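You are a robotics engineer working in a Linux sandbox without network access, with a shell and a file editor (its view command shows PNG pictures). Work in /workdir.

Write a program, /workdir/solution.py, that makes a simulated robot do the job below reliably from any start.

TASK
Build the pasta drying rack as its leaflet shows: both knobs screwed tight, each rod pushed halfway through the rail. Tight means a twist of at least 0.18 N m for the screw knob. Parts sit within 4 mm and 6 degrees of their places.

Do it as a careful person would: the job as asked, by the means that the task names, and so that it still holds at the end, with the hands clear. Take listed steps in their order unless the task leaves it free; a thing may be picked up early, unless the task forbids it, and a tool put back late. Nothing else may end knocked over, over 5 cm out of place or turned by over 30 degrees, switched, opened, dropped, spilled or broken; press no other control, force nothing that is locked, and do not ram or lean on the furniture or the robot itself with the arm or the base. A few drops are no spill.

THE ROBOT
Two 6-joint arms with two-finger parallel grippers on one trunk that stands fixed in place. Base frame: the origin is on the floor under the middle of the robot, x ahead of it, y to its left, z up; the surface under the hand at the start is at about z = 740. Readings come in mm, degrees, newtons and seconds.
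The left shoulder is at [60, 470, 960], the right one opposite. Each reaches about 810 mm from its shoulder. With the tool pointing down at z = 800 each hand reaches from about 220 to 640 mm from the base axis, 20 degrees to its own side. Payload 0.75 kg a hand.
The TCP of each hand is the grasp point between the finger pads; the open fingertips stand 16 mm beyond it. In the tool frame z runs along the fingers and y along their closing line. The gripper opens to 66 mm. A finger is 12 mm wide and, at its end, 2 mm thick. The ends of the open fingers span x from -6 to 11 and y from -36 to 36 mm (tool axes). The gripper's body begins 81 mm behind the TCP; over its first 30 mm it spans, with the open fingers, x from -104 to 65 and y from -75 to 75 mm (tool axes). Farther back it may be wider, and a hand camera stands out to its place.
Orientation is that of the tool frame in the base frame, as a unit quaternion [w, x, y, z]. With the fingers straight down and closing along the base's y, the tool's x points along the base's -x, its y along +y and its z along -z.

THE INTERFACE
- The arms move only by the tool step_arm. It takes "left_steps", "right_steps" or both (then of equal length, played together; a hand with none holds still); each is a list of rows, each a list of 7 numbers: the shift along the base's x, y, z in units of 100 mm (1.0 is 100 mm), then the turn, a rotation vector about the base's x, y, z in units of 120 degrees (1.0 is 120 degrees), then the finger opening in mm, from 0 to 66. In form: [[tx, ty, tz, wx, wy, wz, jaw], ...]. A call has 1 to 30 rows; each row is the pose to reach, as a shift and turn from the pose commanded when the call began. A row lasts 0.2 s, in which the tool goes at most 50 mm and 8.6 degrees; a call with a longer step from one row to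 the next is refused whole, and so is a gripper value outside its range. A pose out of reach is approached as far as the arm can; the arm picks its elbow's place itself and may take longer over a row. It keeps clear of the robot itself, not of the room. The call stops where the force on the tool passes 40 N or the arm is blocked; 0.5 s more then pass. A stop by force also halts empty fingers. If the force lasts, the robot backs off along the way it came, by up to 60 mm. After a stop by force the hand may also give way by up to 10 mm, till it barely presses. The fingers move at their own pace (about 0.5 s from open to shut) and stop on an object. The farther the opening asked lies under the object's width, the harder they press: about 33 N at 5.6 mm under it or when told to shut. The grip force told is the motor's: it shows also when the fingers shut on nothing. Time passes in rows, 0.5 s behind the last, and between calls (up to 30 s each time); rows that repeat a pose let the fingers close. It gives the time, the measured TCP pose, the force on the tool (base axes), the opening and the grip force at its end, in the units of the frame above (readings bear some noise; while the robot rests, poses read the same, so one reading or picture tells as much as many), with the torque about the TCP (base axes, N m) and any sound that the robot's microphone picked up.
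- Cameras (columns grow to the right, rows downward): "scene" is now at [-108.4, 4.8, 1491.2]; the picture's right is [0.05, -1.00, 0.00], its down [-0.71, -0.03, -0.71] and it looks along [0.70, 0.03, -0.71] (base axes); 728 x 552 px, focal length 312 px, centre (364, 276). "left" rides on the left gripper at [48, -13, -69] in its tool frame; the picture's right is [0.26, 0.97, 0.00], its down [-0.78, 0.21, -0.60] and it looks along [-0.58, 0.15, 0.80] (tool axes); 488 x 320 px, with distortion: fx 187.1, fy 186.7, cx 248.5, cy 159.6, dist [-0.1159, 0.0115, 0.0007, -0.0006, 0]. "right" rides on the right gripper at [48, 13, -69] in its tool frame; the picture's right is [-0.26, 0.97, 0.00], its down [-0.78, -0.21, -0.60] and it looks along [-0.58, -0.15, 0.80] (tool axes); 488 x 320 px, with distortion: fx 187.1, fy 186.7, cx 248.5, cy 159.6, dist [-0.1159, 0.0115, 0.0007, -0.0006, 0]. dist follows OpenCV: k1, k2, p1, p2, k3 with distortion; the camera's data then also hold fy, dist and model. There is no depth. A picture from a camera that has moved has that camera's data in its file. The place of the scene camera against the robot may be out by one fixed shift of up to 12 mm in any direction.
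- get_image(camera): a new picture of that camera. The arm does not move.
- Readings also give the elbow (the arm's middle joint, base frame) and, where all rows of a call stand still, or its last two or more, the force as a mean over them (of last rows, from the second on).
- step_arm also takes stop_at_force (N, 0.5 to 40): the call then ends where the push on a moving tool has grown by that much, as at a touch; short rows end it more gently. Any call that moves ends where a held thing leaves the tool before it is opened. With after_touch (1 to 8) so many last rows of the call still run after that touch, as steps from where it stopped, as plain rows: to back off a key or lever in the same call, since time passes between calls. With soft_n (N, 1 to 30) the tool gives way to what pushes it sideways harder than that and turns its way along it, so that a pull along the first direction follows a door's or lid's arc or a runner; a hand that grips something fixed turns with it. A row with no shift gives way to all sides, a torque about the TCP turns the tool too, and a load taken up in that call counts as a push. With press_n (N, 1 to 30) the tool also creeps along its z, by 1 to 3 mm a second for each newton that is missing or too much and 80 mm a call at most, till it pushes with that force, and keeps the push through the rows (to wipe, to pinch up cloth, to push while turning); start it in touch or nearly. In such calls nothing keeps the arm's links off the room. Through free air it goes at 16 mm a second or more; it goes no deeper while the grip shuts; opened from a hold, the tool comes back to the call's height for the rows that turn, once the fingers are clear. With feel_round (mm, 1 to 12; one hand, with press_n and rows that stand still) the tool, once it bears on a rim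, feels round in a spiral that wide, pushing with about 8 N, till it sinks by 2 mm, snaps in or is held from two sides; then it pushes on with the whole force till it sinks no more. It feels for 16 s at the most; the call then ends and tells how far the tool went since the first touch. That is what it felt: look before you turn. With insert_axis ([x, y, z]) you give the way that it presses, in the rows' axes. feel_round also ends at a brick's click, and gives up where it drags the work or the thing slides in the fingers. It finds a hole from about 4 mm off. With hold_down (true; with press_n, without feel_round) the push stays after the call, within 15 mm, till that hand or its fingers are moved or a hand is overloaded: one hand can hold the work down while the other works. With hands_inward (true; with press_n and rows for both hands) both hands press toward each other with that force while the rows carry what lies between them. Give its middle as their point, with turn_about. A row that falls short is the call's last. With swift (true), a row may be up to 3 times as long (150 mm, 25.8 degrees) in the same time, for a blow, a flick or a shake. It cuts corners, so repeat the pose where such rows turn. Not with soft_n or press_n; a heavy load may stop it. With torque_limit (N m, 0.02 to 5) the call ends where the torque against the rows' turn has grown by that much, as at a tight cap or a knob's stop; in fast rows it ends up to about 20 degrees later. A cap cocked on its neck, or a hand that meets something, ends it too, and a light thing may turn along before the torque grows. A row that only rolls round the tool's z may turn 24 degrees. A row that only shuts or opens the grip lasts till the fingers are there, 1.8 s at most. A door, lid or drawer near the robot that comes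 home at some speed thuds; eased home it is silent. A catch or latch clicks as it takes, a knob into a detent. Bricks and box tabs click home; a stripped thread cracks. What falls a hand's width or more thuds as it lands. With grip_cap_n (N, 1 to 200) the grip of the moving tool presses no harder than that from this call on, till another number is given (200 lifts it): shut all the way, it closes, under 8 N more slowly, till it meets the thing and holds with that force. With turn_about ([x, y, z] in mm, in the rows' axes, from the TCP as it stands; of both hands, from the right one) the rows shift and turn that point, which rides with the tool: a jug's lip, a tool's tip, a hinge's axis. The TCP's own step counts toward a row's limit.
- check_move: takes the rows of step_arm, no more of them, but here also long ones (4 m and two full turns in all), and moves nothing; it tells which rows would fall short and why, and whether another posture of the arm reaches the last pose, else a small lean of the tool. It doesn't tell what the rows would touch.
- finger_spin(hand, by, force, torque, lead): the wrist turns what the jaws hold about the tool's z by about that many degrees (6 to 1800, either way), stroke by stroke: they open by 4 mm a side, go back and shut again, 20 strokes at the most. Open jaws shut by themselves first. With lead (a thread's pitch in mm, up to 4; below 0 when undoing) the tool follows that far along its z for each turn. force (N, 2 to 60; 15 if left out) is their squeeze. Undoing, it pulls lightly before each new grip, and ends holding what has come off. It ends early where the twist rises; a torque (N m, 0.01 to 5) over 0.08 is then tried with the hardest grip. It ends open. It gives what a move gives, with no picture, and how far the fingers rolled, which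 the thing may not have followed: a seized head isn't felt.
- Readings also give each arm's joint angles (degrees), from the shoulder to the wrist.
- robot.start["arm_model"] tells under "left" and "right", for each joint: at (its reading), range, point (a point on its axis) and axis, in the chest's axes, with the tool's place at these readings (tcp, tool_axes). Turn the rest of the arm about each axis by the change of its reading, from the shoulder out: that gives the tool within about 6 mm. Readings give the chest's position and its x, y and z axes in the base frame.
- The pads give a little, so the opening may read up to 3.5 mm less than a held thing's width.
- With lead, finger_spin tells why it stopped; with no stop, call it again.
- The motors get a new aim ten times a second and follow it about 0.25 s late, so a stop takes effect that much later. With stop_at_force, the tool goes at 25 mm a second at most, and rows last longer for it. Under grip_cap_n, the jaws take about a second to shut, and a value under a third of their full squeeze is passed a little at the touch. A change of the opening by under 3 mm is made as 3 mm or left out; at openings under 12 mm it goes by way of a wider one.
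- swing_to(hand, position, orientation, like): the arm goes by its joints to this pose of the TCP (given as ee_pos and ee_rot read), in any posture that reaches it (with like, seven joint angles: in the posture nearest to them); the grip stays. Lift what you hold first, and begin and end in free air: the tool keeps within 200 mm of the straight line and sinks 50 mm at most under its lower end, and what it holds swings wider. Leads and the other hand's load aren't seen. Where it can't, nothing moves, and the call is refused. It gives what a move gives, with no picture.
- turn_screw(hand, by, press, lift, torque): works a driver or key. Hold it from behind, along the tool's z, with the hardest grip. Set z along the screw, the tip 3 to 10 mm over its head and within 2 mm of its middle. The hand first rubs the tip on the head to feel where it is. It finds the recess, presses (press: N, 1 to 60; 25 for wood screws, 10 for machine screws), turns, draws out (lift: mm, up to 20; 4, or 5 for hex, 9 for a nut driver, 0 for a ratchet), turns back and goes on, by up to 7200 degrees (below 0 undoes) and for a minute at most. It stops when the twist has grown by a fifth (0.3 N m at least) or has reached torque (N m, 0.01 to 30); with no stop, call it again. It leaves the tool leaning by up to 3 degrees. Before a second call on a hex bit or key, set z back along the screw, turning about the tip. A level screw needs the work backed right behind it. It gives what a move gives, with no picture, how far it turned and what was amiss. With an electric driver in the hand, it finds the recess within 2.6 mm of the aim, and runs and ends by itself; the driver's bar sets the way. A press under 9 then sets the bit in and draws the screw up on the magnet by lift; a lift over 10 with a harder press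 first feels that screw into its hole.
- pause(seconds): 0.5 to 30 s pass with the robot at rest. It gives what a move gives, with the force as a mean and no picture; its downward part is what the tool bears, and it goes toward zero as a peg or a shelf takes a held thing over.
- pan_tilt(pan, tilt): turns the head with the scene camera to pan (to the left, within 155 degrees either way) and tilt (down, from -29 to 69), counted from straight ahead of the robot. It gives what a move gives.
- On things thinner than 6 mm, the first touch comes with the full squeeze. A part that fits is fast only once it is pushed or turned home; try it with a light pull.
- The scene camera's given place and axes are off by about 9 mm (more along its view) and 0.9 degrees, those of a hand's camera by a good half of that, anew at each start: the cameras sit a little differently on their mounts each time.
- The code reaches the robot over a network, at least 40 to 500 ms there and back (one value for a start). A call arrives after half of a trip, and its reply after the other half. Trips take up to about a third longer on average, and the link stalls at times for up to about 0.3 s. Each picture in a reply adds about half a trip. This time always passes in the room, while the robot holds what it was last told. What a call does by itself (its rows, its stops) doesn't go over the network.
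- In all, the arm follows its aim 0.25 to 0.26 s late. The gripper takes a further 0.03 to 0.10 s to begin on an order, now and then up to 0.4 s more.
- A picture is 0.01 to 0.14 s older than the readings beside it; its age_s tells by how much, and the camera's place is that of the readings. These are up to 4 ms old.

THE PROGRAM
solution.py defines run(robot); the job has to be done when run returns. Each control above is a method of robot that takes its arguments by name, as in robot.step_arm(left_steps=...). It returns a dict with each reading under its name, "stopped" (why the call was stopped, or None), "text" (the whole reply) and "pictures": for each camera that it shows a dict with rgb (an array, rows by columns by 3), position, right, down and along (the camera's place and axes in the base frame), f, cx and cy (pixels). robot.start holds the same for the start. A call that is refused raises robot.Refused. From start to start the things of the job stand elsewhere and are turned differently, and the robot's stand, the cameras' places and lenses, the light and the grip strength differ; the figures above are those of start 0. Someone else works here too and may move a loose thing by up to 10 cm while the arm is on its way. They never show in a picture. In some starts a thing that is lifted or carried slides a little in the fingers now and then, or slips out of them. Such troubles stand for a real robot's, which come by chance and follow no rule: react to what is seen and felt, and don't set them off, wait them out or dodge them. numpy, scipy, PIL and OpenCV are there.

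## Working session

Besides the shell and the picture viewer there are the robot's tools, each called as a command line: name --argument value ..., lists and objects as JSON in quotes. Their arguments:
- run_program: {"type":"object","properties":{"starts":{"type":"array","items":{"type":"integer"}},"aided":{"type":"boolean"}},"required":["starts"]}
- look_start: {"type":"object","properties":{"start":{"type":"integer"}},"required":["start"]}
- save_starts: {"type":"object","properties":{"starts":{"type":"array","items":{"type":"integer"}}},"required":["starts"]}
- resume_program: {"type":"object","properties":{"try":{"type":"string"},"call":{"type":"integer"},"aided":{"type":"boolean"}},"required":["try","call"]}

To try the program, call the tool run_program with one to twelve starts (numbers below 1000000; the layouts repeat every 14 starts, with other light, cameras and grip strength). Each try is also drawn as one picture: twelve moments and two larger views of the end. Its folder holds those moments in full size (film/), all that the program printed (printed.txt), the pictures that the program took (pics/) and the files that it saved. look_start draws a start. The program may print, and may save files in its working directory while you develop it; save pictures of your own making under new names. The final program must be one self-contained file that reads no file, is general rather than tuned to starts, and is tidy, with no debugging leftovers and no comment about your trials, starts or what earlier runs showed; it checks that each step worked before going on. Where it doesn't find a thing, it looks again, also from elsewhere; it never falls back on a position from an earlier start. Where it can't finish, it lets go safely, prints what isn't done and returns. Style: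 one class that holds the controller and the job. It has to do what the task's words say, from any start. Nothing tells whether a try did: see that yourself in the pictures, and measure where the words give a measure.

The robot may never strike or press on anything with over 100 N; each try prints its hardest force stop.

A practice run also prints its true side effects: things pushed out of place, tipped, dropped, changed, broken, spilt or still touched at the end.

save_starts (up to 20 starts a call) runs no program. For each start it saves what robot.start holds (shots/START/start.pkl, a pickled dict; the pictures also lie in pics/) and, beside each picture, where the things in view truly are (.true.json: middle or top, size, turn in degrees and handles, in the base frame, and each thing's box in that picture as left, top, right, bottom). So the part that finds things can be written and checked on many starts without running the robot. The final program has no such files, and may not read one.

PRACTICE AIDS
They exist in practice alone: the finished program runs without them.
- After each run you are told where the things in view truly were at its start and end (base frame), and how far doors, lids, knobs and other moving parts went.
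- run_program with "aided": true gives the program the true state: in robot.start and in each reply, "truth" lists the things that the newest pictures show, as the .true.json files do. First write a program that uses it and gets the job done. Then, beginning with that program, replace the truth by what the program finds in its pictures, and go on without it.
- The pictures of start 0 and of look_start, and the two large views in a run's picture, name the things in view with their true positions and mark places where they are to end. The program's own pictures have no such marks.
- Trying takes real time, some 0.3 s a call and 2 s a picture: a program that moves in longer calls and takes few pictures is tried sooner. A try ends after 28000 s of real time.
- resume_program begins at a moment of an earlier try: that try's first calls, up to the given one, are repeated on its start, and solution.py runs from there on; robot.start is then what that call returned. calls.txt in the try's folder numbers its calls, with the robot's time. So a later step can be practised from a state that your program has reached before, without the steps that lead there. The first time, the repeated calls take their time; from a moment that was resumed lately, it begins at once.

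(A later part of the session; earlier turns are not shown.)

```bash
cd /workdir; cat src/c_move.py src/d_job.py src/e_base.py
```

```text
    # ------------------------------------------------------------ moving

    def reach(self, hand, T):
        """The readings at which the tool truly has the pose(s) T; NaN where it can't."""
        stand = self.nodes[hand + " stand"].T @ pose(-SHOULDER[hand])
        true = joint_angles(hand, inv(stand) @ T @ inv(self.nodes[hand].T))
        q = 2 * true - self.true_angles(hand, np.nan_to_num(true))
        within = ((q > JOINT_RANGE[:, 0]) & (q < JOINT_RANGE[:, 1])).all(-1, keepdims=True)
        return np.where(within, q, np.nan)

    def load(self, hand):
        """Balls that cover what a hand holds, in its tool frame."""
        for name in self.parts():
            node = self.nodes[name]
            if node.parent == hand:
                balls = SHAPES[node.kind].balls
                return np.c_[carry(node.T, balls[:, :3]), balls[:, 3]]
        return None

    def arm(self, hand, q=None):
        return self.balls(hand, q, load=self.load(hand)).reshape(-1, 4)

    def obstacles(self, hand, ignore=()):
        names = [n for n in self.parts() if n not in ignore and not (hand and self.nodes[n].parent == hand)]
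        return self.boxes(names) + [box for n, box in self.fixtures.items() if n not in ignore]

    def clearance(self, hand, q, boxes, other=None, opening=None, load=None):
        """The free space round an arm at joint angles q.

        The fingers alone may come down to the table, and the hand keeps off the arm's pedestal and the axis over it.
        """
        balls = self.balls(hand, q, opening, load)[..., 5:, :]
        centres, radii = balls[..., :3], balls[..., 3]
        free = centres[..., 2] - TABLE - np.where(radii >= 20, 14, -8)
        free[..., 8:] = np.minimum(free[..., 8:], np.linalg.norm(centres[..., 8:, :2] - SHOULDER[hand][:2], axis=-1) - PEDESTAL)
        for T, half in boxes:
            outside = np.abs((centres - T[:3, 3]) @ T[:3, :3]) - half
            free = np.minimum(free, np.linalg.norm(np.maximum(outside, 0), axis=-1))
        if other is not None:
            squared = (centres**2).sum(-1)[..., None] - 2 * centres @ other[:, :3].T + (other[:, :3]**2).sum(-1)
            free = np.minimum(free, (np.sqrt(np.abs(squared)) - other[:, 3]).min(-1) - 12)
        return np.min([(free - radii).min(-1)] + [60 * self.effort(q - barred) - 15 for barred in self.barred[hand]], 0)

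    def strain(self, hand, poses, opening, ignore=(), room=6):
        """How awkward these tool poses are, given the room wanted round them; infinite where they can't be taken."""
        q = self.reach(hand, poses)
        cost, ok = np.full(poses.shape[:-2], np.inf), ~np.isnan(q[..., 0])
        q = q[ok]
        if len(q):
            boxes = self.obstacles(hand, ignore)
            free = np.concatenate([self.clearance(hand, some, boxes, None, opening)
                                   for some in np.array_split(q, len(q) // 500 + 1)])
            limit = np.minimum(q - JOINT_RANGE[:, 0], JOINT_RANGE[:, 1] - q)
            cost[ok] = np.where(free < -1, np.inf, (np.maximum(1 - limit / [20, 10, 35, 20, 25, 20], 0)**2).sum(1) * 4
                                + (q[:, 3] / 90)**2 + np.maximum(room - free, 0) / 6)
        return cost

    @staticmethod
    def effort(dq):
        """Roughly the seconds that a change of the joint angles takes."""
        return np.linalg.norm(dq * [1, 1, 0.8, 0.9, 0.9, 0.9], axis=-1) / 35

    def route(self, hand, goal, margin=21):
        """A path of joint angles to the goal that keeps clear of everything, or None."""
        ends = np.array([self.q[hand], goal])
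        scene = (self.obstacles(hand), self.arm(OTHER[hand]), self.jaw[hand] or None, self.load(hand))
        at_ends = self.clearance(hand, ends, *scene) - 4

        def free(q):
            need = (at_ends + 25 * self.effort(q[:, None] - ends)).min(1)
            return self.clearance(hand, q, *scene) >= np.minimum(need, margin)

        def leg(a, b):
            return np.linspace(stops[a], stops[b], int(self.effort(stops[b] - stops[a]) / 0.07) + 2)[1:]

        size, lift = self.rng.uniform(0.25, 1.3, (250, 1))**2, self.rng.uniform(0, 1.3, (250, 6)) * [0, -35, -12, 0, 0, 0]
        stops = ends[0] + self.rng.uniform(-0.3, 1.3, (250, 1)).clip(0, 1) * (goal - ends[0])
        stops = np.clip(stops + size * (lift + self.rng.normal(size=(250, 6)) * [16, 10, 16, 14, 18, 25]), *JOINT_RANGE.T)
        stops = np.vstack([ends, stops[free(stops)]])
        effort = self.effort(stops[:, None] - stops)
        cost, cleared = effort + 0.1, set()
        for _ in range(400):
            before, legs, b = dijkstra(cost, indices=0, return_predecessors=True)[1], [], 1
            while before[b] >= 0:
                legs, b = [(before[b], b)] + legs, before[b]
            for a, b in set(legs) - cleared:
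                if free(leg(a, b)[::4]).all() and free(leg(a, b)).all():
                    cleared.add((a, b))
                else:
                    # Legs that are much like a blocked one are tried later.
                    cost += 0.4 * np.exp(-np.add.outer(effort[a], effort[b]))
                    cost[a, b] = np.inf
            if legs and cleared.issuperset(legs):
                return np.vstack([leg(a, b) for a, b in legs])
        return self.route(hand, goal, 8) if margin > 8 else None

    def lag(self, hand, q, heading):
        """How far the soft joints rest from their aim, having last moved in these directions."""
        load = loads(hand, q)
        return (SAG * load - (2 * heading - 1) * (FRICTION + LOAD_FRICTION * np.abs(load))
                + self.trim[hand][heading, np.arange(6)])

    def send(self, hand, poses, **options):
        """Plays commanded poses as rows; tells whether they all ran."""
        while len(poses):
            start = self.aim[hand]
            turns = Rotation.from_matrix(poses[:30, :3, :3] @ start[:3, :3].T).as_rotvec() / DEG
            n = np.r_[np.linalg.norm(turns, axis=1) > 160, True].argmax()
            rows = np.c_[(poses[:n, :3, 3] - start[:3, 3]) / 100, turns[:n] / 120, np.full(n, self.jaw[hand])]
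            self.read(self.robot.step_arm(**{hand + "_steps": rows.tolist()}, **options))
            self.aim[hand], poses = poses[n - 1], poses[n:]
            if self.halted:
                self.bumped = self.reply["stopped"]
                self.regain()
                return False
        return True

    def regain(self):
        """Makes the commanded poses known again; a stop of one arm resets those of both."""
        for hand in HANDS:
            try:
                self.swing(hand, self.q[hand] - self.lag(hand, self.q[hand], self.heading[hand]))
            except self.robot.Refused:
                self.aim[hand] = tool_pose(hand, self.q[hand])

    def drive(self, hand, path, pace=44.0, push=None):
        """Follows joint angles at a pace (mm a row), aiming ahead of the joints' friction.

        A move in touch with something is given a push: the force that the tool is to exert.
        """
        heading, passed, aims = self.heading[hand], self.q[hand], []
        for q in path:
            turned = np.abs(q - passed) > [0.06, 0.12, 0.15, 0.2, 0.2, 0.2]
            heading, passed = np.where(turned, q > passed, heading), np.where(turned, q, passed)
            aims.append(q - self.lag(hand, q, heading))
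            if push is not None:
                F = links(hand, q)
                torque = np.r_[push, DEG * np.cross(F[6, :3, 3], push)] @ joint_twists(hand, F)
                aims[-1] += torque / DEG / 1000 / STIFFNESS
        self.heading[hand] = heading
        aims, wanted = tool_pose(hand, np.array(aims)), tool_pose(hand, np.vstack([self.q[hand], path]))
        rows, last, mark = [], self.aim[hand], 0
        for k, aim in enumerate(aims):
            if k + 1 < len(aims):
                distance, angle = gap(last, aims[k + 1])
                if distance < 46 and angle < 8 and gap(wanted[mark], wanted[k + 2])[0] < pace:
                    continue
            d = twist(inv(last) @ aim)
            n = int(max(np.linalg.norm(d[:3]) / 46, np.linalg.norm(d[3:]) / 8)) + 1
            rows += list(last @ nudge(np.outer(np.arange(1, n + 1) / n, d)))
            last, mark = aim, k + 1
        if not self.send(hand, np.array(rows + [last])):
            return False
        if push is None:
            self.trim[hand][heading, np.arange(6)] += 0.4 * np.clip(self.q[hand] - path[-1], -1, 1)
        return True

    def journey(self, hand, goal):
        """Goes to joint angles by a free path, if there is one. Postures that the arm can't pass are barred."""
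        for _ in range(3):
            path = self.route(hand, goal)
            if path is None or self.drive(hand, path):
                return path is not None
            self.barred[hand].append(path[min(self.effort(path - self.q[hand]).argmin() + 4, len(path) - 1)])
            if self.bumped:
                raise Setback(f"the {hand} arm was stopped on its way")
        return False

    def travel(self, hand, goal):
        """Goes to joint angles by a free path, sending the other arm home if it is in the way."""
        if np.isnan(goal[0]):
            raise Setback(f"the {hand} arm does not reach")
        crowded = self.clearance(hand, goal, [], self.arm(OTHER[hand]) + [0, 0, 0, 50]) < self.clearance(hand, goal, []).clip(None, 0)
        if crowded or not self.journey(hand, goal):
            self.go_home(OTHER[hand])
            if not self.journey(hand, goal):
                raise Setback(f"the {hand} arm found no free way")

    def go_home(self, hand):
        if np.abs(self.q[hand] - HOME).max() > 4 and not self.journey(hand, HOME):
            raise Setback(f"the {hand} arm found no free way home")

    def glide(self, hand, goal, pace=10.0, push=None):
        """Moves the tool in a straight line to a true pose."""
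        start = self.where(hand)
        d = twist(inv(start) @ goal)
        n = int(max(np.linalg.norm(d[:3]) / min(pace, 10), np.linalg.norm(d[3:]) / 2)) + 1
        path = self.reach(hand, start @ nudge(np.outer(np.arange(1, n + 1) / n, d)))
        path = path[~np.isnan(path[:, 0])]
        return len(path) > 0 and self.drive(hand, path, pace, push)

    def settle(self, hand, goal, within=(1.0, 1.0, 2.0), tries=4):
        """Corrects the tool's pose till it is so near the goal along the base's axes."""
        for _ in range(tries):
            T = self.where(hand)
            if (np.abs(goal[:3, 3] - T[:3, 3]) < within).all() and gap(T, goal)[1] < 0.8:
                return
            self.glide(hand, goal)

    def set_jaw(self, hand, opening, force=200):
        self.jaw[hand] = opening
        self.send(hand, np.array([self.aim[hand]]), grip_cap_n=force)

    def roll(self, hand, angle, step=23.5, **options):
        """Rolls the tool about its z, by any angle; returns the twist that it then exerts, and why it stopped."""
        n, axis = int(np.ceil(abs(angle) / step)), self.aim[hand][:3, 2]
        rows = np.c_[np.zeros((n, 3)), np.outer(np.arange(1, n + 1) / n, angle * axis / 120), np.full(n, self.jaw[hand])]
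        self.read(self.robot.step_arm(**{hand + "_steps": rows.tolist()}, **options))
        self.aim[hand] = self.aim[hand] @ about(Z, angle)
        self.heading[hand][5] = angle * joint_signs(hand)[5] > 0
        result = -axis @ self.reply[hand + "_wrist_torque"], self.reply["stopped"]
        if self.halted:
            self.regain()
        return result

    def viewpoints(self, hand, points, distance, elevation, margin, claimed=None):
        """Views of points from random free postures; each one tells which of the points it shows."""
        n, mount = 8000, self.nodes[hand + " camera"].T
        centres = (self.rng.choice(points, n) + points.mean(0)) / 2
        R = (about(Z, self.rng.uniform(-180, 180, n)) @ about(Y, 90 + self.rng.uniform(*elevation, n))
             @ about(Z, self.rng.uniform(-180, 180, n)))
        sight = about(Y, -self.rng.uniform(8, 28, n))[:, :3, 2] * self.rng.uniform(*distance, (n, 1))
        q = self.reach(hand, pose(centres) @ R @ pose(-sight - mount[:3, 3]))
        q = q[~np.isnan(q[:, 0])][:1000]
        q = q[self.clearance(hand, q, self.obstacles(hand), self.arm(OTHER[hand], claimed), OPEN) > margin][:150]
        boxes, other = self.boxes(self.parts()), self.balls(OTHER[hand])
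        views = [SimpleNamespace(q=angles, effort=self.effort(angles - self.q[hand]), lens=self.lens[hand], T=T,
                                 balls=np.vstack([balls, other]))
                 for angles, T, balls in zip(q, self.true_links(hand, q)[:, 6] @ mount, self.balls(hand, q, OPEN))]
        for view in views:
            view.shows = in_picture(view.lens, carry(inv(view.T), points), 20) & ~hidden(points, view.T[:3, 3], boxes, view.balls)
        return views

    def visit(self, hand, views, worth):
        """Goes to the best of these views that there is a way to, and returns it."""
        self.jaw[hand] = OPEN
        return next((view for view in sorted(views, key=worth, reverse=True)[:3] if self.journey(hand, view.q)), None)

    # ------------------------------------------------------------ getting to know the scene

    def wake_up(self):
        """Lifts both hands and takes them out of the head camera's way."""
        for hand in HANDS:
            self.aim[hand] = tool_pose(hand, self.q[hand])
            rise = np.linspace(0, max(1, 1080 - self.aim[hand][2, 3]), 5)[1:]
            self.send(hand, pose(np.outer(rise, Z)) @ self.aim[hand])
        for hand in HANDS:
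            self.swing(hand, HOME)
        self.read(self.robot.pan_tilt(pan=4, tilt=50))

    def swing(self, hand, q):
        """Goes by the joints to a posture; afterwards the commanded pose is known exactly."""
        T = tool_pose(hand, q)
        *xyz, w = Rotation.from_matrix(T[:3, :3]).as_quat().tolist()
        self.read(self.robot.swing_to(hand=hand, position=T[:3, 3].tolist(), orientation=[w, *xyz],
                                      like=np.insert(q, 2, 0).tolist()))
        self.aim[hand] = tool_pose(hand, self.q[hand]) if self.reply["stopped"] else T

    def missing(self, kind):
        return [n for n in (f"{kind} {k + 1}" for k in range(SHAPES[kind].count)) if n not in self.parts()]

    def enter(self, kind, views, way=0):
        """Searches pictures, the last one the newest, for missing parts of a kind that lie in one of its ways."""
        missing, lies = self.missing(kind), SHAPES[kind].lies[way:]
        for name, T in zip(missing, self.search(kind, views, len(missing), lies[0]) if missing and lies else []):
            if kind == "base" and name in self.nodes:
                T = min(T @ turns(Z, 2), key=lambda option: gap(option, self.nodes[name].T)[1])
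            level = 0.5 if kind == "rod" else 0.05
            fit = self.fit(views[-1], kind, T, self.resting(T, 3, level) + self.leeway(views[-1], T), self.surroundings())
            clear = fit.share > 0.6 and fit.matched >= 20
            self.add(name, None, T, self.resting(T, 20 if clear else 5, level), kind)
            if clear:
                self.fuse(name, "shot", inv(views[-1].T) @ fit.about, fit.information, fit.gradient)
                self.refresh(views[-1])

    def forget(self, names):
        """Gives up what is known of parts, and of what is mounted on them, unless that is the base."""
        for name in names:
            self.forget([n for n in self.mounted() if self.nodes[n].parent == name != "base 1"])
            self.nodes[name].kind = None
            self.tight.discard(name)

    def find(self, views, way):
        """Searches for missing parts of all kinds, till no more turn up."""
        known = self.parts()
        for kind in SHAPES:
            self.align(views)
            self.enter(kind, views, way)
            self.forget([n for n in self.loose("rod") if self.buried(n)])
            self.place_rest()
        if self.parts() != known:
            self.find(views, way)

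    def buried(self, name):
        """Whether a rod is thought to lie inside a thicker part, and so is only a side of that."""
        points = carry(self.where(name), SHAPES["rod"].inside)
        return any((np.abs(carry(inv(T), points)) < half).all(1).mean() > 0.3
                   for T, half in self.boxes(self.loose("rail") + self.loose("post"), 4))

    def orient(self, name, views):
        """Turns a post that lies on the table end for end if the pictures show its stud at the other end."""
        T, boxes = self.where(name), self.surroundings(name)[0]

        def contrast(T):
            values = []
            for view in views:
                across = np.outer(np.arange(-9, 10, 1.5), unit(np.cross(T[:3, 2], T[:3, 3] - view.T[:3, 3])))
                points = carry(T, lattice([0], [0], (160, 168, 176)))[:, None] + across
                local = carry(inv(view.T), points)
                if in_picture(view.lens, local).all() and not hidden(points, view.T[:3, 3], boxes, view.balls).any():
                    values.append(np.median(sample(view.image, project(view.lens, local)).mean(-1).std(1)))
            return np.mean(values or 0.06)

        flipped = T @ pose(POST_HEIGHT * Z, 180 * X)
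        if T[2, 2] < 0.5 and contrast(flipped) > contrast(T):
            self.add(name, None, flipped, self.resting(flipped, 2), "post")

    def fence(self):
        """Shuts off the room beside and behind the parts, where the wall and the leaflets stand."""
        points = np.vstack([[[500, 480, 0]]] + [carry(self.where(n), SHAPES[self.nodes[n].kind].inside) for n in self.parts()])
        self.fixtures["wall"] = (pose((400, points[:, 1].max() + 290, 1200)), np.array([900, 200, 500]))
        for y in (-500, 500):
            far = points[points[:, 1] * y > -25000, 0].max(initial=600)
            self.fixtures[f"back {y}"] = (pose((far + 255, y, TABLE)), np.array([200, 500, 290]))

    def place_rest(self):
        """Enters the rest that rods lie on, as wide as it may be on either side of them."""
        rods = np.array([T for n in self.loose("rod") for T in [self.where(n)] if T[2, 3] > TABLE + 12])
        if len(rods):
            yaw = np.angle(((rods[:, 0, 0] + 1j * rods[:, 1, 0])**2).sum(), deg=True) / 2
            T = pose([*rods[:, :2, 3].mean(0), TABLE], yaw * Z)
            across = carry(inv(T), rods[:, :3, 3])[:, 1]
            T, half = T @ pose((across.max() + across.min()) / 2 * Y), max(200 - np.ptp(across) / 2, 110)
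            self.fixtures["rest"] = (T, np.array([76, half, 2]))
            for s in (-1, 1):
                self.fixtures[f"rest, comb {s}"] = (T @ pose(70 * s * X), np.array([7, half, 18]))

    def note_clutter(self, views):
        """Enters boxes round whatever else these pictures show on the table."""
        self.fixtures = {n: box for n, box in self.fixtures.items() if not n.startswith("clutter")}
        xs, ys = np.arange(240, 800, 5), np.arange(-650, 550, 5)
        cells, shown, bare = lattice(xs, ys, [TABLE + 8]), 0, 0
        for view in views:
            local = carry(inv(view.T), cells)
            shows = in_picture(view.lens, local) & ~hidden(cells, view.T[:3, 3], self.boxes(self.parts(), 4), view.balls)
            colours = sample(view.image, project(view.lens, local).reshape(len(ys), -1, 2)).reshape(-1, 3)
            shown, bare = shown + shows, bare + (shows & looks_like(BARE, colours))
        taken = (bare < 0.4 * shown) & (shown > 2) & (self.room([])(cells @ [1, 1j, 0]) > 25)
        blobs = cv2.findContours(taken.reshape(len(ys), -1).astype(np.uint8), cv2.RETR_EXTERNAL, cv2.CHAIN_APPROX_NONE)[0]
        for k, blob in enumerate(blobs):
            if len(blob) > 3:
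                centre, size, yaw = cv2.minAreaRect(blob * 5)
                self.fixtures[f"clutter {k}"] = (pose((xs[0] + centre[0], ys[0] + centre[1], TABLE), yaw * Z),
                                                 np.r_[np.array(size) / 2 + 6, 45])

    def tour(self, hand, points, distance, stops, ceiling=0):
        """Looks at points and at the base from postures that differ much, which also calibrates the arm.

        The arm stays above a ceiling, under which things may stand that aren't known yet.
        """
        base = [carry(self.where(n), SHAPES["base"].inside) + 15 * Z for n in self.parts("base")]
        views, count, weights = [], len(points), np.ones(len(points))

        def worth(view):
            novelty = min(self.effort(view.q - np.array(self.visited[hand][-6:])).min(), 2.5)
            return (np.average(view.shows[:count], weights=weights) + 0.02 * view.shows[count:].sum()
                    + 0.2 * novelty - 0.03 * view.effort)

        self.go_home(OTHER[hand])
        self.fixtures["unknown"] = (pose((600, 0, TABLE)), np.array([400, 1000, ceiling]))
        try:
            for _ in range(stops):
                view = self.visit(hand, self.viewpoints(hand, np.vstack([points] + base), distance, (40, 90), 35), worth)
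                if view:
                    weights[view.shows[:count]] *= 0.3
                    self.visited[hand].append(view.q)
                    views.append(self.look(hand))
                    self.enter("base", views[-1:])
            self.go_home(hand)
        finally:
            del self.fixtures["unknown"]
        return views

    def overview(self):
        """Pictures of the whole table from above whatever may stand on it."""
        views = []
        for hand in HANDS:
            self.look(hand, [])
            table = lattice(np.arange(300, 780, 75), SIDE[hand] * np.arange(-30, 500, 75), [TABLE + 40])
            views += self.tour(hand, table, (360, 500), 3, 250)
        return views + [self.look("scene")]

    def inspect(self, names):
        """Pictures of these parts from near by."""
        views = []
        for hand in HANDS:
            mine = [n for n in names if self.where(n)[1, 3] * SIDE[hand] > 0 or self.nodes[n].parent or n == "base 1"]
            if mine:
                points = np.vstack([carry(self.where(n), SHAPES[self.nodes[n].kind].inside[::3]) + 25 * Z for n in mine])
                views += self.tour(hand, points, (200, 320), min(len(mine) + 1, 3), 190 * bool(self.missing("post")))
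        return views

    def prune(self, views):
        """Forgets the parts that these pictures show not to be where they are thought to be."""
        self.align(views)
        for name in self.parts():
            fits = [view.fits[name] for view in views if name in view.fits]
            share, wrong = self.tally(fits)
            if name in self.mounted():
                gone = self.parts("base") and (name in self.suspects or wrong > 0.05) and not self.probe(name, views)
            else:
                gone = sum(fit.shown for fit in fits) > 60 and (wrong > 0.12 or share < 0.55)
            if gone:
                self.forget([name])
        for view in views:
            view.fits = {n: fit for n, fit in view.fits.items() if n in self.parts()}
        self.suspects.clear()

    def probe(self, name, views):
        """Searches for a mounted part all along the way into its seat; tells whether it may be there."""
        seat, kind, around = self.seats[name], self.nodes[name].kind, self.surroundings(name)
        lefts = np.arange(-seat.depth if kind == "rod" else -6, seat.depth, 6)
        sigma = np.r_[1.5 + 2 * np.abs(seat.way), 1, 1, 1]
        places = seat.T @ pose(np.outer(-lefts, seat.way))
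        fits = [[self.fit(view, kind, T, np.diag(sigma**2), around) for view in views] for T in self.where(seat.host) @ places]
        best = max(range(len(fits)), key=lambda k: sum(fit.score for fit in fits[k]))
        share, wrong = self.tally(fits[best])
        if share > 0.6 and gap(places[best], self.nodes[name].T)[0] > 5:
            self.add(name, seat.host, places[best], sigma, kind)
            self.inspect([name])
        return share > 0.6 or wrong < 0.12

    def scan(self):
        """Looks over the table with all cameras, forgets parts that are gone and finds missing ones."""
        self.forget(self.suspects.intersection(self.loose()))
        for attempt in range(4):
            self.fence()
            for hand in HANDS:
                self.go_home(hand)
            if attempt == (0 if self.unrest > 2 else 2):
                self.uncalibrate()
                self.forget(self.loose())
            view = self.look("scene", self.parts("base"))
            self.forget([n for n, fit in view.fits.items() if not fit.seen or fit.share < 0.6])
            self.enter("base", [view])
            views = self.overview()
            self.prune(views)
            anchored = {view.camera for view in views for n, fit in view.fits.items() if n == "base 1" and fit.seen}
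            if not anchored.issuperset(HANDS):
                continue
            views = [view for view in views if view.base is not None and np.trace(view.doubt[3:, 3:]) < 2.5**2]
            known = self.parts()
            for way in range(3):
                self.find(views, way)
            self.fence()
            self.align(views)
            self.note_clutter(views)
            views += self.inspect([n for n in self.parts() if n not in known])
            self.prune(views)
            for name in set(self.loose("post")) - set(known):
                self.orient(name, views)
            if not any(self.missing(kind) for kind in SHAPES):
                return

    # ------------------------------------------------------------ making room for the work

    def room(self, ignore):
        """A function that tells how far places on the table (x + iy) are from anything on it."""
        cells = lattice(np.arange(100, 900, 4), np.arange(-500, 600, 4), [TABLE + 5])
        taken = np.zeros(len(cells), bool)
        for T, half in self.obstacles(None, ignore):
            local = np.abs((cells - T[:3, 3]) @ T[:3, :3])
            taken |= (local < half + 2 + 200 * (np.abs(T[2, :3]) > 0.9)).all(1)
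        field = 4 * cv2.distanceTransform((~taken).reshape(275, 200).astype(np.uint8), cv2.DIST_L2, 5)
        return lambda z: field[np.clip((z.imag + 502) // 4, 0, 274).astype(int),
                               np.clip((z.real - 98) // 4, 0, 199).astype(int)]

    def drag_plans(self, ignore):
        """Ways to drag the base to where both arms can work, the best first.

        A stroke moves one socket; the base follows like a trailer. Each plan is a cost and a list
        of strokes, and each stroke is the socket and the poses (centre, direction) it leads through.
        """
        room, T = self.room(ignore), self.where("base 1")
        posts = np.array([complex(*self.where(n)[:2, 3]) for n in self.loose("post")])
        discs = np.array([-100, -50, 0, 50, 100, 145 + 45j, 145 - 45j, -145 + 45j, -145 - 45j])
        radii = np.array([58] * 5 + [12] * 4)
        ends = np.repeat([-1, 1], 16)[:, None]
        pull = np.tile(np.exp(2j * np.pi * (np.arange(16) + 1e-4) / 16), 2)[:, None]
        bend = ends * pull.imag / (SOCKET_X + TRAIL)
        spin = np.exp(1j * bend * np.arange(20, 221, 20))
        shift = (pull.real / (1j * bend) + ends * TRAIL) * (spin - 1)

        def space(z, u):
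            return (room(z[..., None] + u[..., None] * discs) - radii).min(-1)

        def unfit(z, u):
            skew = np.angle(-u * u, deg=True) / 2 - BENCH_SKEW
            return (((z - BENCH).real / 20)**2 + ((z - BENCH).imag / 25)**2 + (skew / 7)**2
                    + (np.maximum(35 - space(z, u), 0) / 15)**2)

        z, u = np.array([complex(*T[:2, 3])]), np.array([complex(*T[:2, 0])])
        cost, trails, plans = np.zeros(1), [[]], [(unfit(z, u)[0], [])]
        for _ in range(6):
            zs, us = z[:, None, None] + u[:, None, None] * shift, u[:, None, None] * spin
            free = space(zs, us) > np.minimum(space(z, u) - 3, 14)[:, None, None]
            sockets = np.concatenate([zs[..., :1] * 0 + (z[:, None, None] + u[:, None, None] * ends * SOCKET_X),
                                      zs + us * ends * SOCKET_X], -1)
            roomy = (np.abs(sockets[..., None] - posts) > 90).all(-1)
            near = [np.cumprod(roomy & (np.abs(sockets - complex(*SHOULDER[h][:2])) < 700), -1) for h in HANDS]
            options = np.argwhere(np.cumprod(free, -1) * np.maximum(*near)[..., 1:])
            i, j, k = options.T
            spent = cost[i] + 2 + (k + 1) * (0.05 + 0.15 * np.maximum(-ends * pull.real, 0)[j, 0])
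            z, u = zs[i, j, k], us[i, j, k]
            total = spent + unfit(z, u)
            order = np.argsort(total)
            cell = z.real // 16 + 100 * (z.imag // 16) + 1e4 * (np.angle(u * u, deg=True) // 14)
            first = np.sort(np.unique(cell[order], return_index=True)[1])
            keep = order[np.r_[first[:300], self.rng.permutation(first[300:])[:900]].astype(int)]
            trails = [trails[a] + [(ends[b, 0], zs[a, b, :c + 1].copy(), us[a, b, :c + 1].copy())]
                      for a, b, c in options[keep]]
            plans += zip(total[keep], trails[:60])
            z, u, cost = z[keep], u[keep], spent[keep]
            if not len(keep) or cost.min() + 2 > min(plan[0] for plan in plans):
                break
        return sorted(plans, key=lambda plan: plan[0])
```

```bash
cd /workdir; cat src/f_hand.py
```

```text
    # ------------------------------------------------------------ handling parts

    def access(self, hand, tools, opening, ignore=()):
        """How awkward it is to come to these tool poses, or to leave them, along the fingers."""
        return self.strain(hand, tools, opening, ignore) + self.strain(hand, tools @ pose(-BACK * Z), opening, ignore, 18)

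    def choose(self, name, hands, hold, places, stand_off, place_costs=0.0):
        """The best hand, grip and place for taking a part to one of these places, or None."""
        options, tools = [], self.where(name) @ hold.grips
        for hand in hands:
            pick = 1 + tools[:, 2, 2] + self.access(hand, tools, hold.opening) + self.strain(hand, pose(50 * Z) @ tools, hold.opening)
            pick += self.rng.uniform(0, self.unrest, len(pick))
            good = np.argsort(pick)[:np.isfinite(pick).sum()]
            good = np.r_[good[:15], self.rng.permutation(good[15:])[:45]]
            ends = places[:, None] @ hold.grips[good]
            total = pick[good] + np.reshape(place_costs, (-1, 1))
            total = (total + self.access(hand, ends, hold.opening, [name])
                     + self.strain(hand, pose(stand_off) @ ends, hold.opening, [name]))
            if np.isfinite(total).any():
                place, k = np.unravel_index(total.argmin(), total.shape)
                options.append(SimpleNamespace(cost=total.min(), name=name, hand=hand, hold=hold,
                                               grip=hold.grips[good[k]], place=place))
        return cheapest(options)

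    def landmarks(self, name):
        """The parts that fix the camera's pose, and last the one that is looked for."""
        return [n for n in self.parts() if n != name and self.nodes[n].kind in ("base", "rail", "post")
                and self.nodes[n].parent not in HANDS] + [name]

    def sight(self, hand, name, slack):
        """Looks at a part that the hand is near, and which may have been shifted by about so much."""
        play = self.resting(self.where(name), slack, spin=slack * (3 if name.startswith("post") else 1))
        if not self.look(hand, self.landmarks(name), {name: play}).fits[name].seen:
            self.suspects.add(name)
            raise Setback(f"the {name} is not where it was")

    def take(self, plan):
        """Closes the hand on a part, after two looks at it from near by; returns the grip made."""
        name, hand = plan.name, plan.hand

        def goal(back):
            T = self.where(name) @ plan.grip
            tips = carry(T, lattice((-6, 11), (-plan.hold.opening / 2, plan.hold.opening / 2), [16]))
            return pose(max(TABLE + 0.5 - tips[:, 2].min(), 0) * Z) @ T @ pose(-back * Z)

        self.jaw[hand] = OPEN
        hovers = np.array([goal(back) for back in (80, 60, 40)])
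        self.travel(hand, self.reach(hand, hovers[(self.strain(hand, hovers, OPEN) + [0, 1, 2]).argmin()]))
        self.sight(hand, name, 3)
        self.jaw[hand] = plan.hold.opening
        self.glide(hand, goal(32), 20)
        self.sight(hand, name, 2)
        self.glide(hand, goal(16))
        self.settle(hand, goal(16), (1.2, 1.2, 4))
        if not self.glide(hand, goal(0), 6):
            raise Setback(f"the hand met something on its way to the {name}")
        self.settle(hand, goal(0), (1.5, 1.5, 2))
        if not self.pinch(hand, plan.hold):
            self.suspects.add(name)
            raise Setback(f"the hand missed the {name}")
        return plan.grip @ nudge(twist(inv(self.where(name) @ plan.grip) @ self.where(hand)) * [1, 0, 1, 0, 1, 0])

    def pinch(self, hand, hold):
        self.width[hand] = hold.width
        self.set_jaw(hand, 0)
        return self.grips(hand) and self.opening[hand] < hold.width + 3

    def grips(self, hand):
        """Whether the fingers are still kept apart by the place that they were to pinch."""
        return self.opening[hand] > max(self.width[hand] - 5, 2.5)

    def grasp(self, plan):
        """Takes a part, which from now on goes with the hand."""
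        self.add(plan.name, plan.hand, inv(self.take(plan)), np.zeros(6), self.nodes[plan.name].kind)
        slot = self.nodes[plan.name].slot
        self.P[slot, slot] = self.slip(plan.name, 1.5)

    def fetch(self, plan):
        """Takes a part and lifts it."""
        self.grasp(plan)
        self.glide(plan.hand, pose(15 * Z) @ self.where(plan.hand), 6)
        self.glide(plan.hand, pose(35 * Z) @ self.where(plan.hand), 15)
        self.check_grip(plan.name, [plan.hand])

    def slip(self, name, size):
        """Covariance of a part's slip between the pads."""
        A = adjoint(inv(self.nodes[name].T) @ pose(PAD))
        return A @ np.diag(np.square(np.array([1, 0.2, 1, 0.4, 1.5, 0.4]) * size)) @ A.T

    def check_grip(self, name, cameras):
        """Sees how a part now sits in the fingers; returns all the parts that were seen."""
        node, seen, missed = self.nodes[name], set(), False
        if not self.grips(node.parent):
            raise Setback(f"the {name} has slipped out")
        for camera in cameras:
            view = self.look(camera, self.landmarks(name), {name: self.slip(name, 2.5)})
            if not view.fits[name].seen:
                view.fits.update(self.track(view, [name], {name: self.slip(name, 7)}))
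            seen |= {n for n, fit in view.fits.items() if fit.seen}
            missed |= view.fits[name].wrong > 0.25
        if missed and name not in seen:
            raise Setback(f"the {name} has shifted in the fingers")
        return seen

    def let_go(self, hand, opening):
        self.set_jaw(hand, opening)
        self.glide(hand, self.where(hand) @ pose(-20 * Z), 7)
        self.glide(hand, self.where(hand) @ pose((20 - BACK) * Z), 15)

    def set_down(self, name, places, costs):
        """Stands the held part at the best of these places on the table; tells whether the hand can get to one."""
        node = self.nodes[name]
        hand, tools = node.parent, pose(3 * Z) @ places @ inv(node.T)
        opening = max(self.width[hand] + 20, 36)
        costs = costs + self.access(hand, tools, opening) + self.strain(hand, pose(42 * Z) @ tools, opening)
        if np.isinf(costs.min()):
            return False
        place = places[costs.argmin()]

        def goal(height):
            return pose(height * Z) @ place @ inv(node.T)

        self.travel(hand, self.reach(hand, goal(45)))
        self.look(hand, self.landmarks(name), {name: self.slip(name, 3)})
        self.glide(hand, goal(10))
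        self.glide(hand, goal(-1.5), 4, push=-1.0 * Z)
        T = pose([*self.where(name)[:2, 3] - place[:2, 3], 0]) @ place
        self.add(name, None, T, self.resting(T, 2), node.kind)
        self.let_go(hand, opening)
        self.sight(hand, name, 1)
        return True

    def free_places(self, name, wish, lie):
        """Free places on the table for a part, and their costs, of which wish gives a share."""
        kind, room, n = self.nodes[name].kind, self.room([name]), 3000
        spots = self.rng.uniform([240, -450, TABLE], [620, 450, TABLE], (n, 3))
        yaws, spins = self.rng.uniform(-180, 180, (2, n, 1))
        places = pose(spots, yaws * Z) @ lie @ pose(turn=spins * SHAPES[kind].axis)
        free = room(carry(places, SHAPES[kind].inside) @ [1, 1j, 0]).min(1)
        way = np.linalg.norm(spots - self.where(name)[:3, 3], axis=1)
        costs = wish(places) + 2 * np.maximum(1 - free / 90, 0) + way / 600 + 100 * (free < 25)
        best = np.argsort(costs)[:120]
        return places[best], costs[best]

    def relocate(self, name, wish):
        """Moves a part to a free spot of the table, if a hand can; wish gives a cost for each place."""
        shape = SHAPES[self.nodes[name].kind]
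        for lie in shape.stands:
            places, costs = self.free_places(name, wish, lie)
            plan = cheapest(self.choose(name, HANDS, hold, places, 45 * Z, costs) for hold in shape.holds)
            if plan:
                self.fetch(plan)
                if not self.set_down(name, places, costs):
                    self.put_down(name)
                return True
        return False

    def bring_near(self, kind, hands, wish=lambda places: 0):
        """Moves a loose part of a kind to where these hands have it within good reach."""
        if not any(self.relocate(name, lambda places: self.within_reach(hands, places) + wish(places))
                   for name in sorted(self.loose(kind), key=lambda n: self.within_reach(hands, self.where(n)[None])[0])):
            raise Setback(f"no {kind} is within reach")

    def put_down(self, name):
        """Puts a held part on the table, wherever the hand can."""
        hand, shape = self.nodes[name].parent, SHAPES[self.nodes[name].kind]
        if not any(self.set_down(name, *self.free_places(name, lambda places: self.within_reach([hand], places), lie))
                   for lie in shape.stands + shape.lies):
            raise Setback(f"there is no place for the {name}")

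    @staticmethod
    def within_reach(hands, places):
        """A cost for places, by how far they lie from the best ground of all these hands.

        A part that lies on its side is best turned with its top toward the arm.
        """
        return np.max([((np.linalg.norm(way, axis=1) - 450) / 90)**2 + 3 * (places[:, :2, 2] * unit(way)).sum(1)
                       for hand in hands for way in [places[:, :2, 3] - SHOULDER[hand][:2]]], 0)

    def drag(self, end, centres, directions):
        """Drags the base through these poses by one socket; tells whether a hand can do that."""
        hold, rack, options = SHAPES["base"].holds[0], ["base 1"] + self.mounted(), []
        track = pose(np.c_[centres.real, centres.imag, np.full(len(centres), TABLE)],
                     np.outer(np.angle(directions, deg=True), Z))
        grips = pose(end * SOCKET_X * X) @ hold.grips
        for hand in HANDS:
            tools = self.where("base 1") @ grips
            cost = (1 + tools[:, 2, 2] + self.access(hand, tools, hold.opening) + self.access(hand, track[-1] @ grips, hold.opening, rack)
                    + 2 * self.strain(hand, track[:, None] @ grips, hold.opening, rack).max(0))
            cost[np.abs(np.diff(self.reach(hand, track[:, None] @ grips), axis=0)).max((0, 2), initial=0) > 40] = np.inf
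            options.append(SimpleNamespace(cost=cost.min(), name="base 1", hand=hand, hold=hold, grip=grips[cost.argmin()]))
        plan = cheapest(options)
        if plan.cost == np.inf:
            return False
        hand, grip = plan.hand, self.take(plan)
        path, way = self.reach(hand, track @ grip), unit((track[-1] @ grip - self.where(hand))[:3, 3])
        self.drive(hand, path[~np.isnan(path[:, 0])], 12, push=DRAG * way + 2 * Z)
        d = twist(self.where(hand) @ inv(grip))
        T = pose([d[0], d[1], TABLE], d[5] * Z)
        self.add("base 1", None, T, self.resting(T, 5), "base")
        self.let_go(hand, hold.opening)
        self.look("scene", self.landmarks("base 1"))
        self.sight(hand, "base 1", 1)
        return True

    def move_base(self):
        """Drags the base a stroke nearer to where both arms can work, or moves a knob out of its way."""
        rack, knobs = ["base 1"] + self.mounted(), self.loose("knob")
        plans, bold = self.drag_plans(rack), self.drag_plans(rack + knobs)
        if bold[0][0] + 3 < plans[0][0]:
            swept = np.concatenate([np.ravel(z + u * np.linspace(-110, 110, 6)[:, None]) for _, z, u in bold[0][1]]
                                   + [[complex(*self.where("base 1")[:2, 3])]])

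            def distance(places):
                return np.abs(places[:, 0, 3, None] + 1j * places[:, 1, 3, None] - swept).min(1)

            name = min(knobs, key=lambda n: distance(self.where(n)[None])[0])
            if self.relocate(name, lambda places: np.minimum(*(self.within_reach([h], places) for h in HANDS))
                             + np.maximum(140 - distance(places), 0) / 10):
                return
        for _, strokes in plans[:60]:
            if not strokes:
                break
            if self.drag(*strokes[0]):
                return
        self.bench = self.where("base 1")
```

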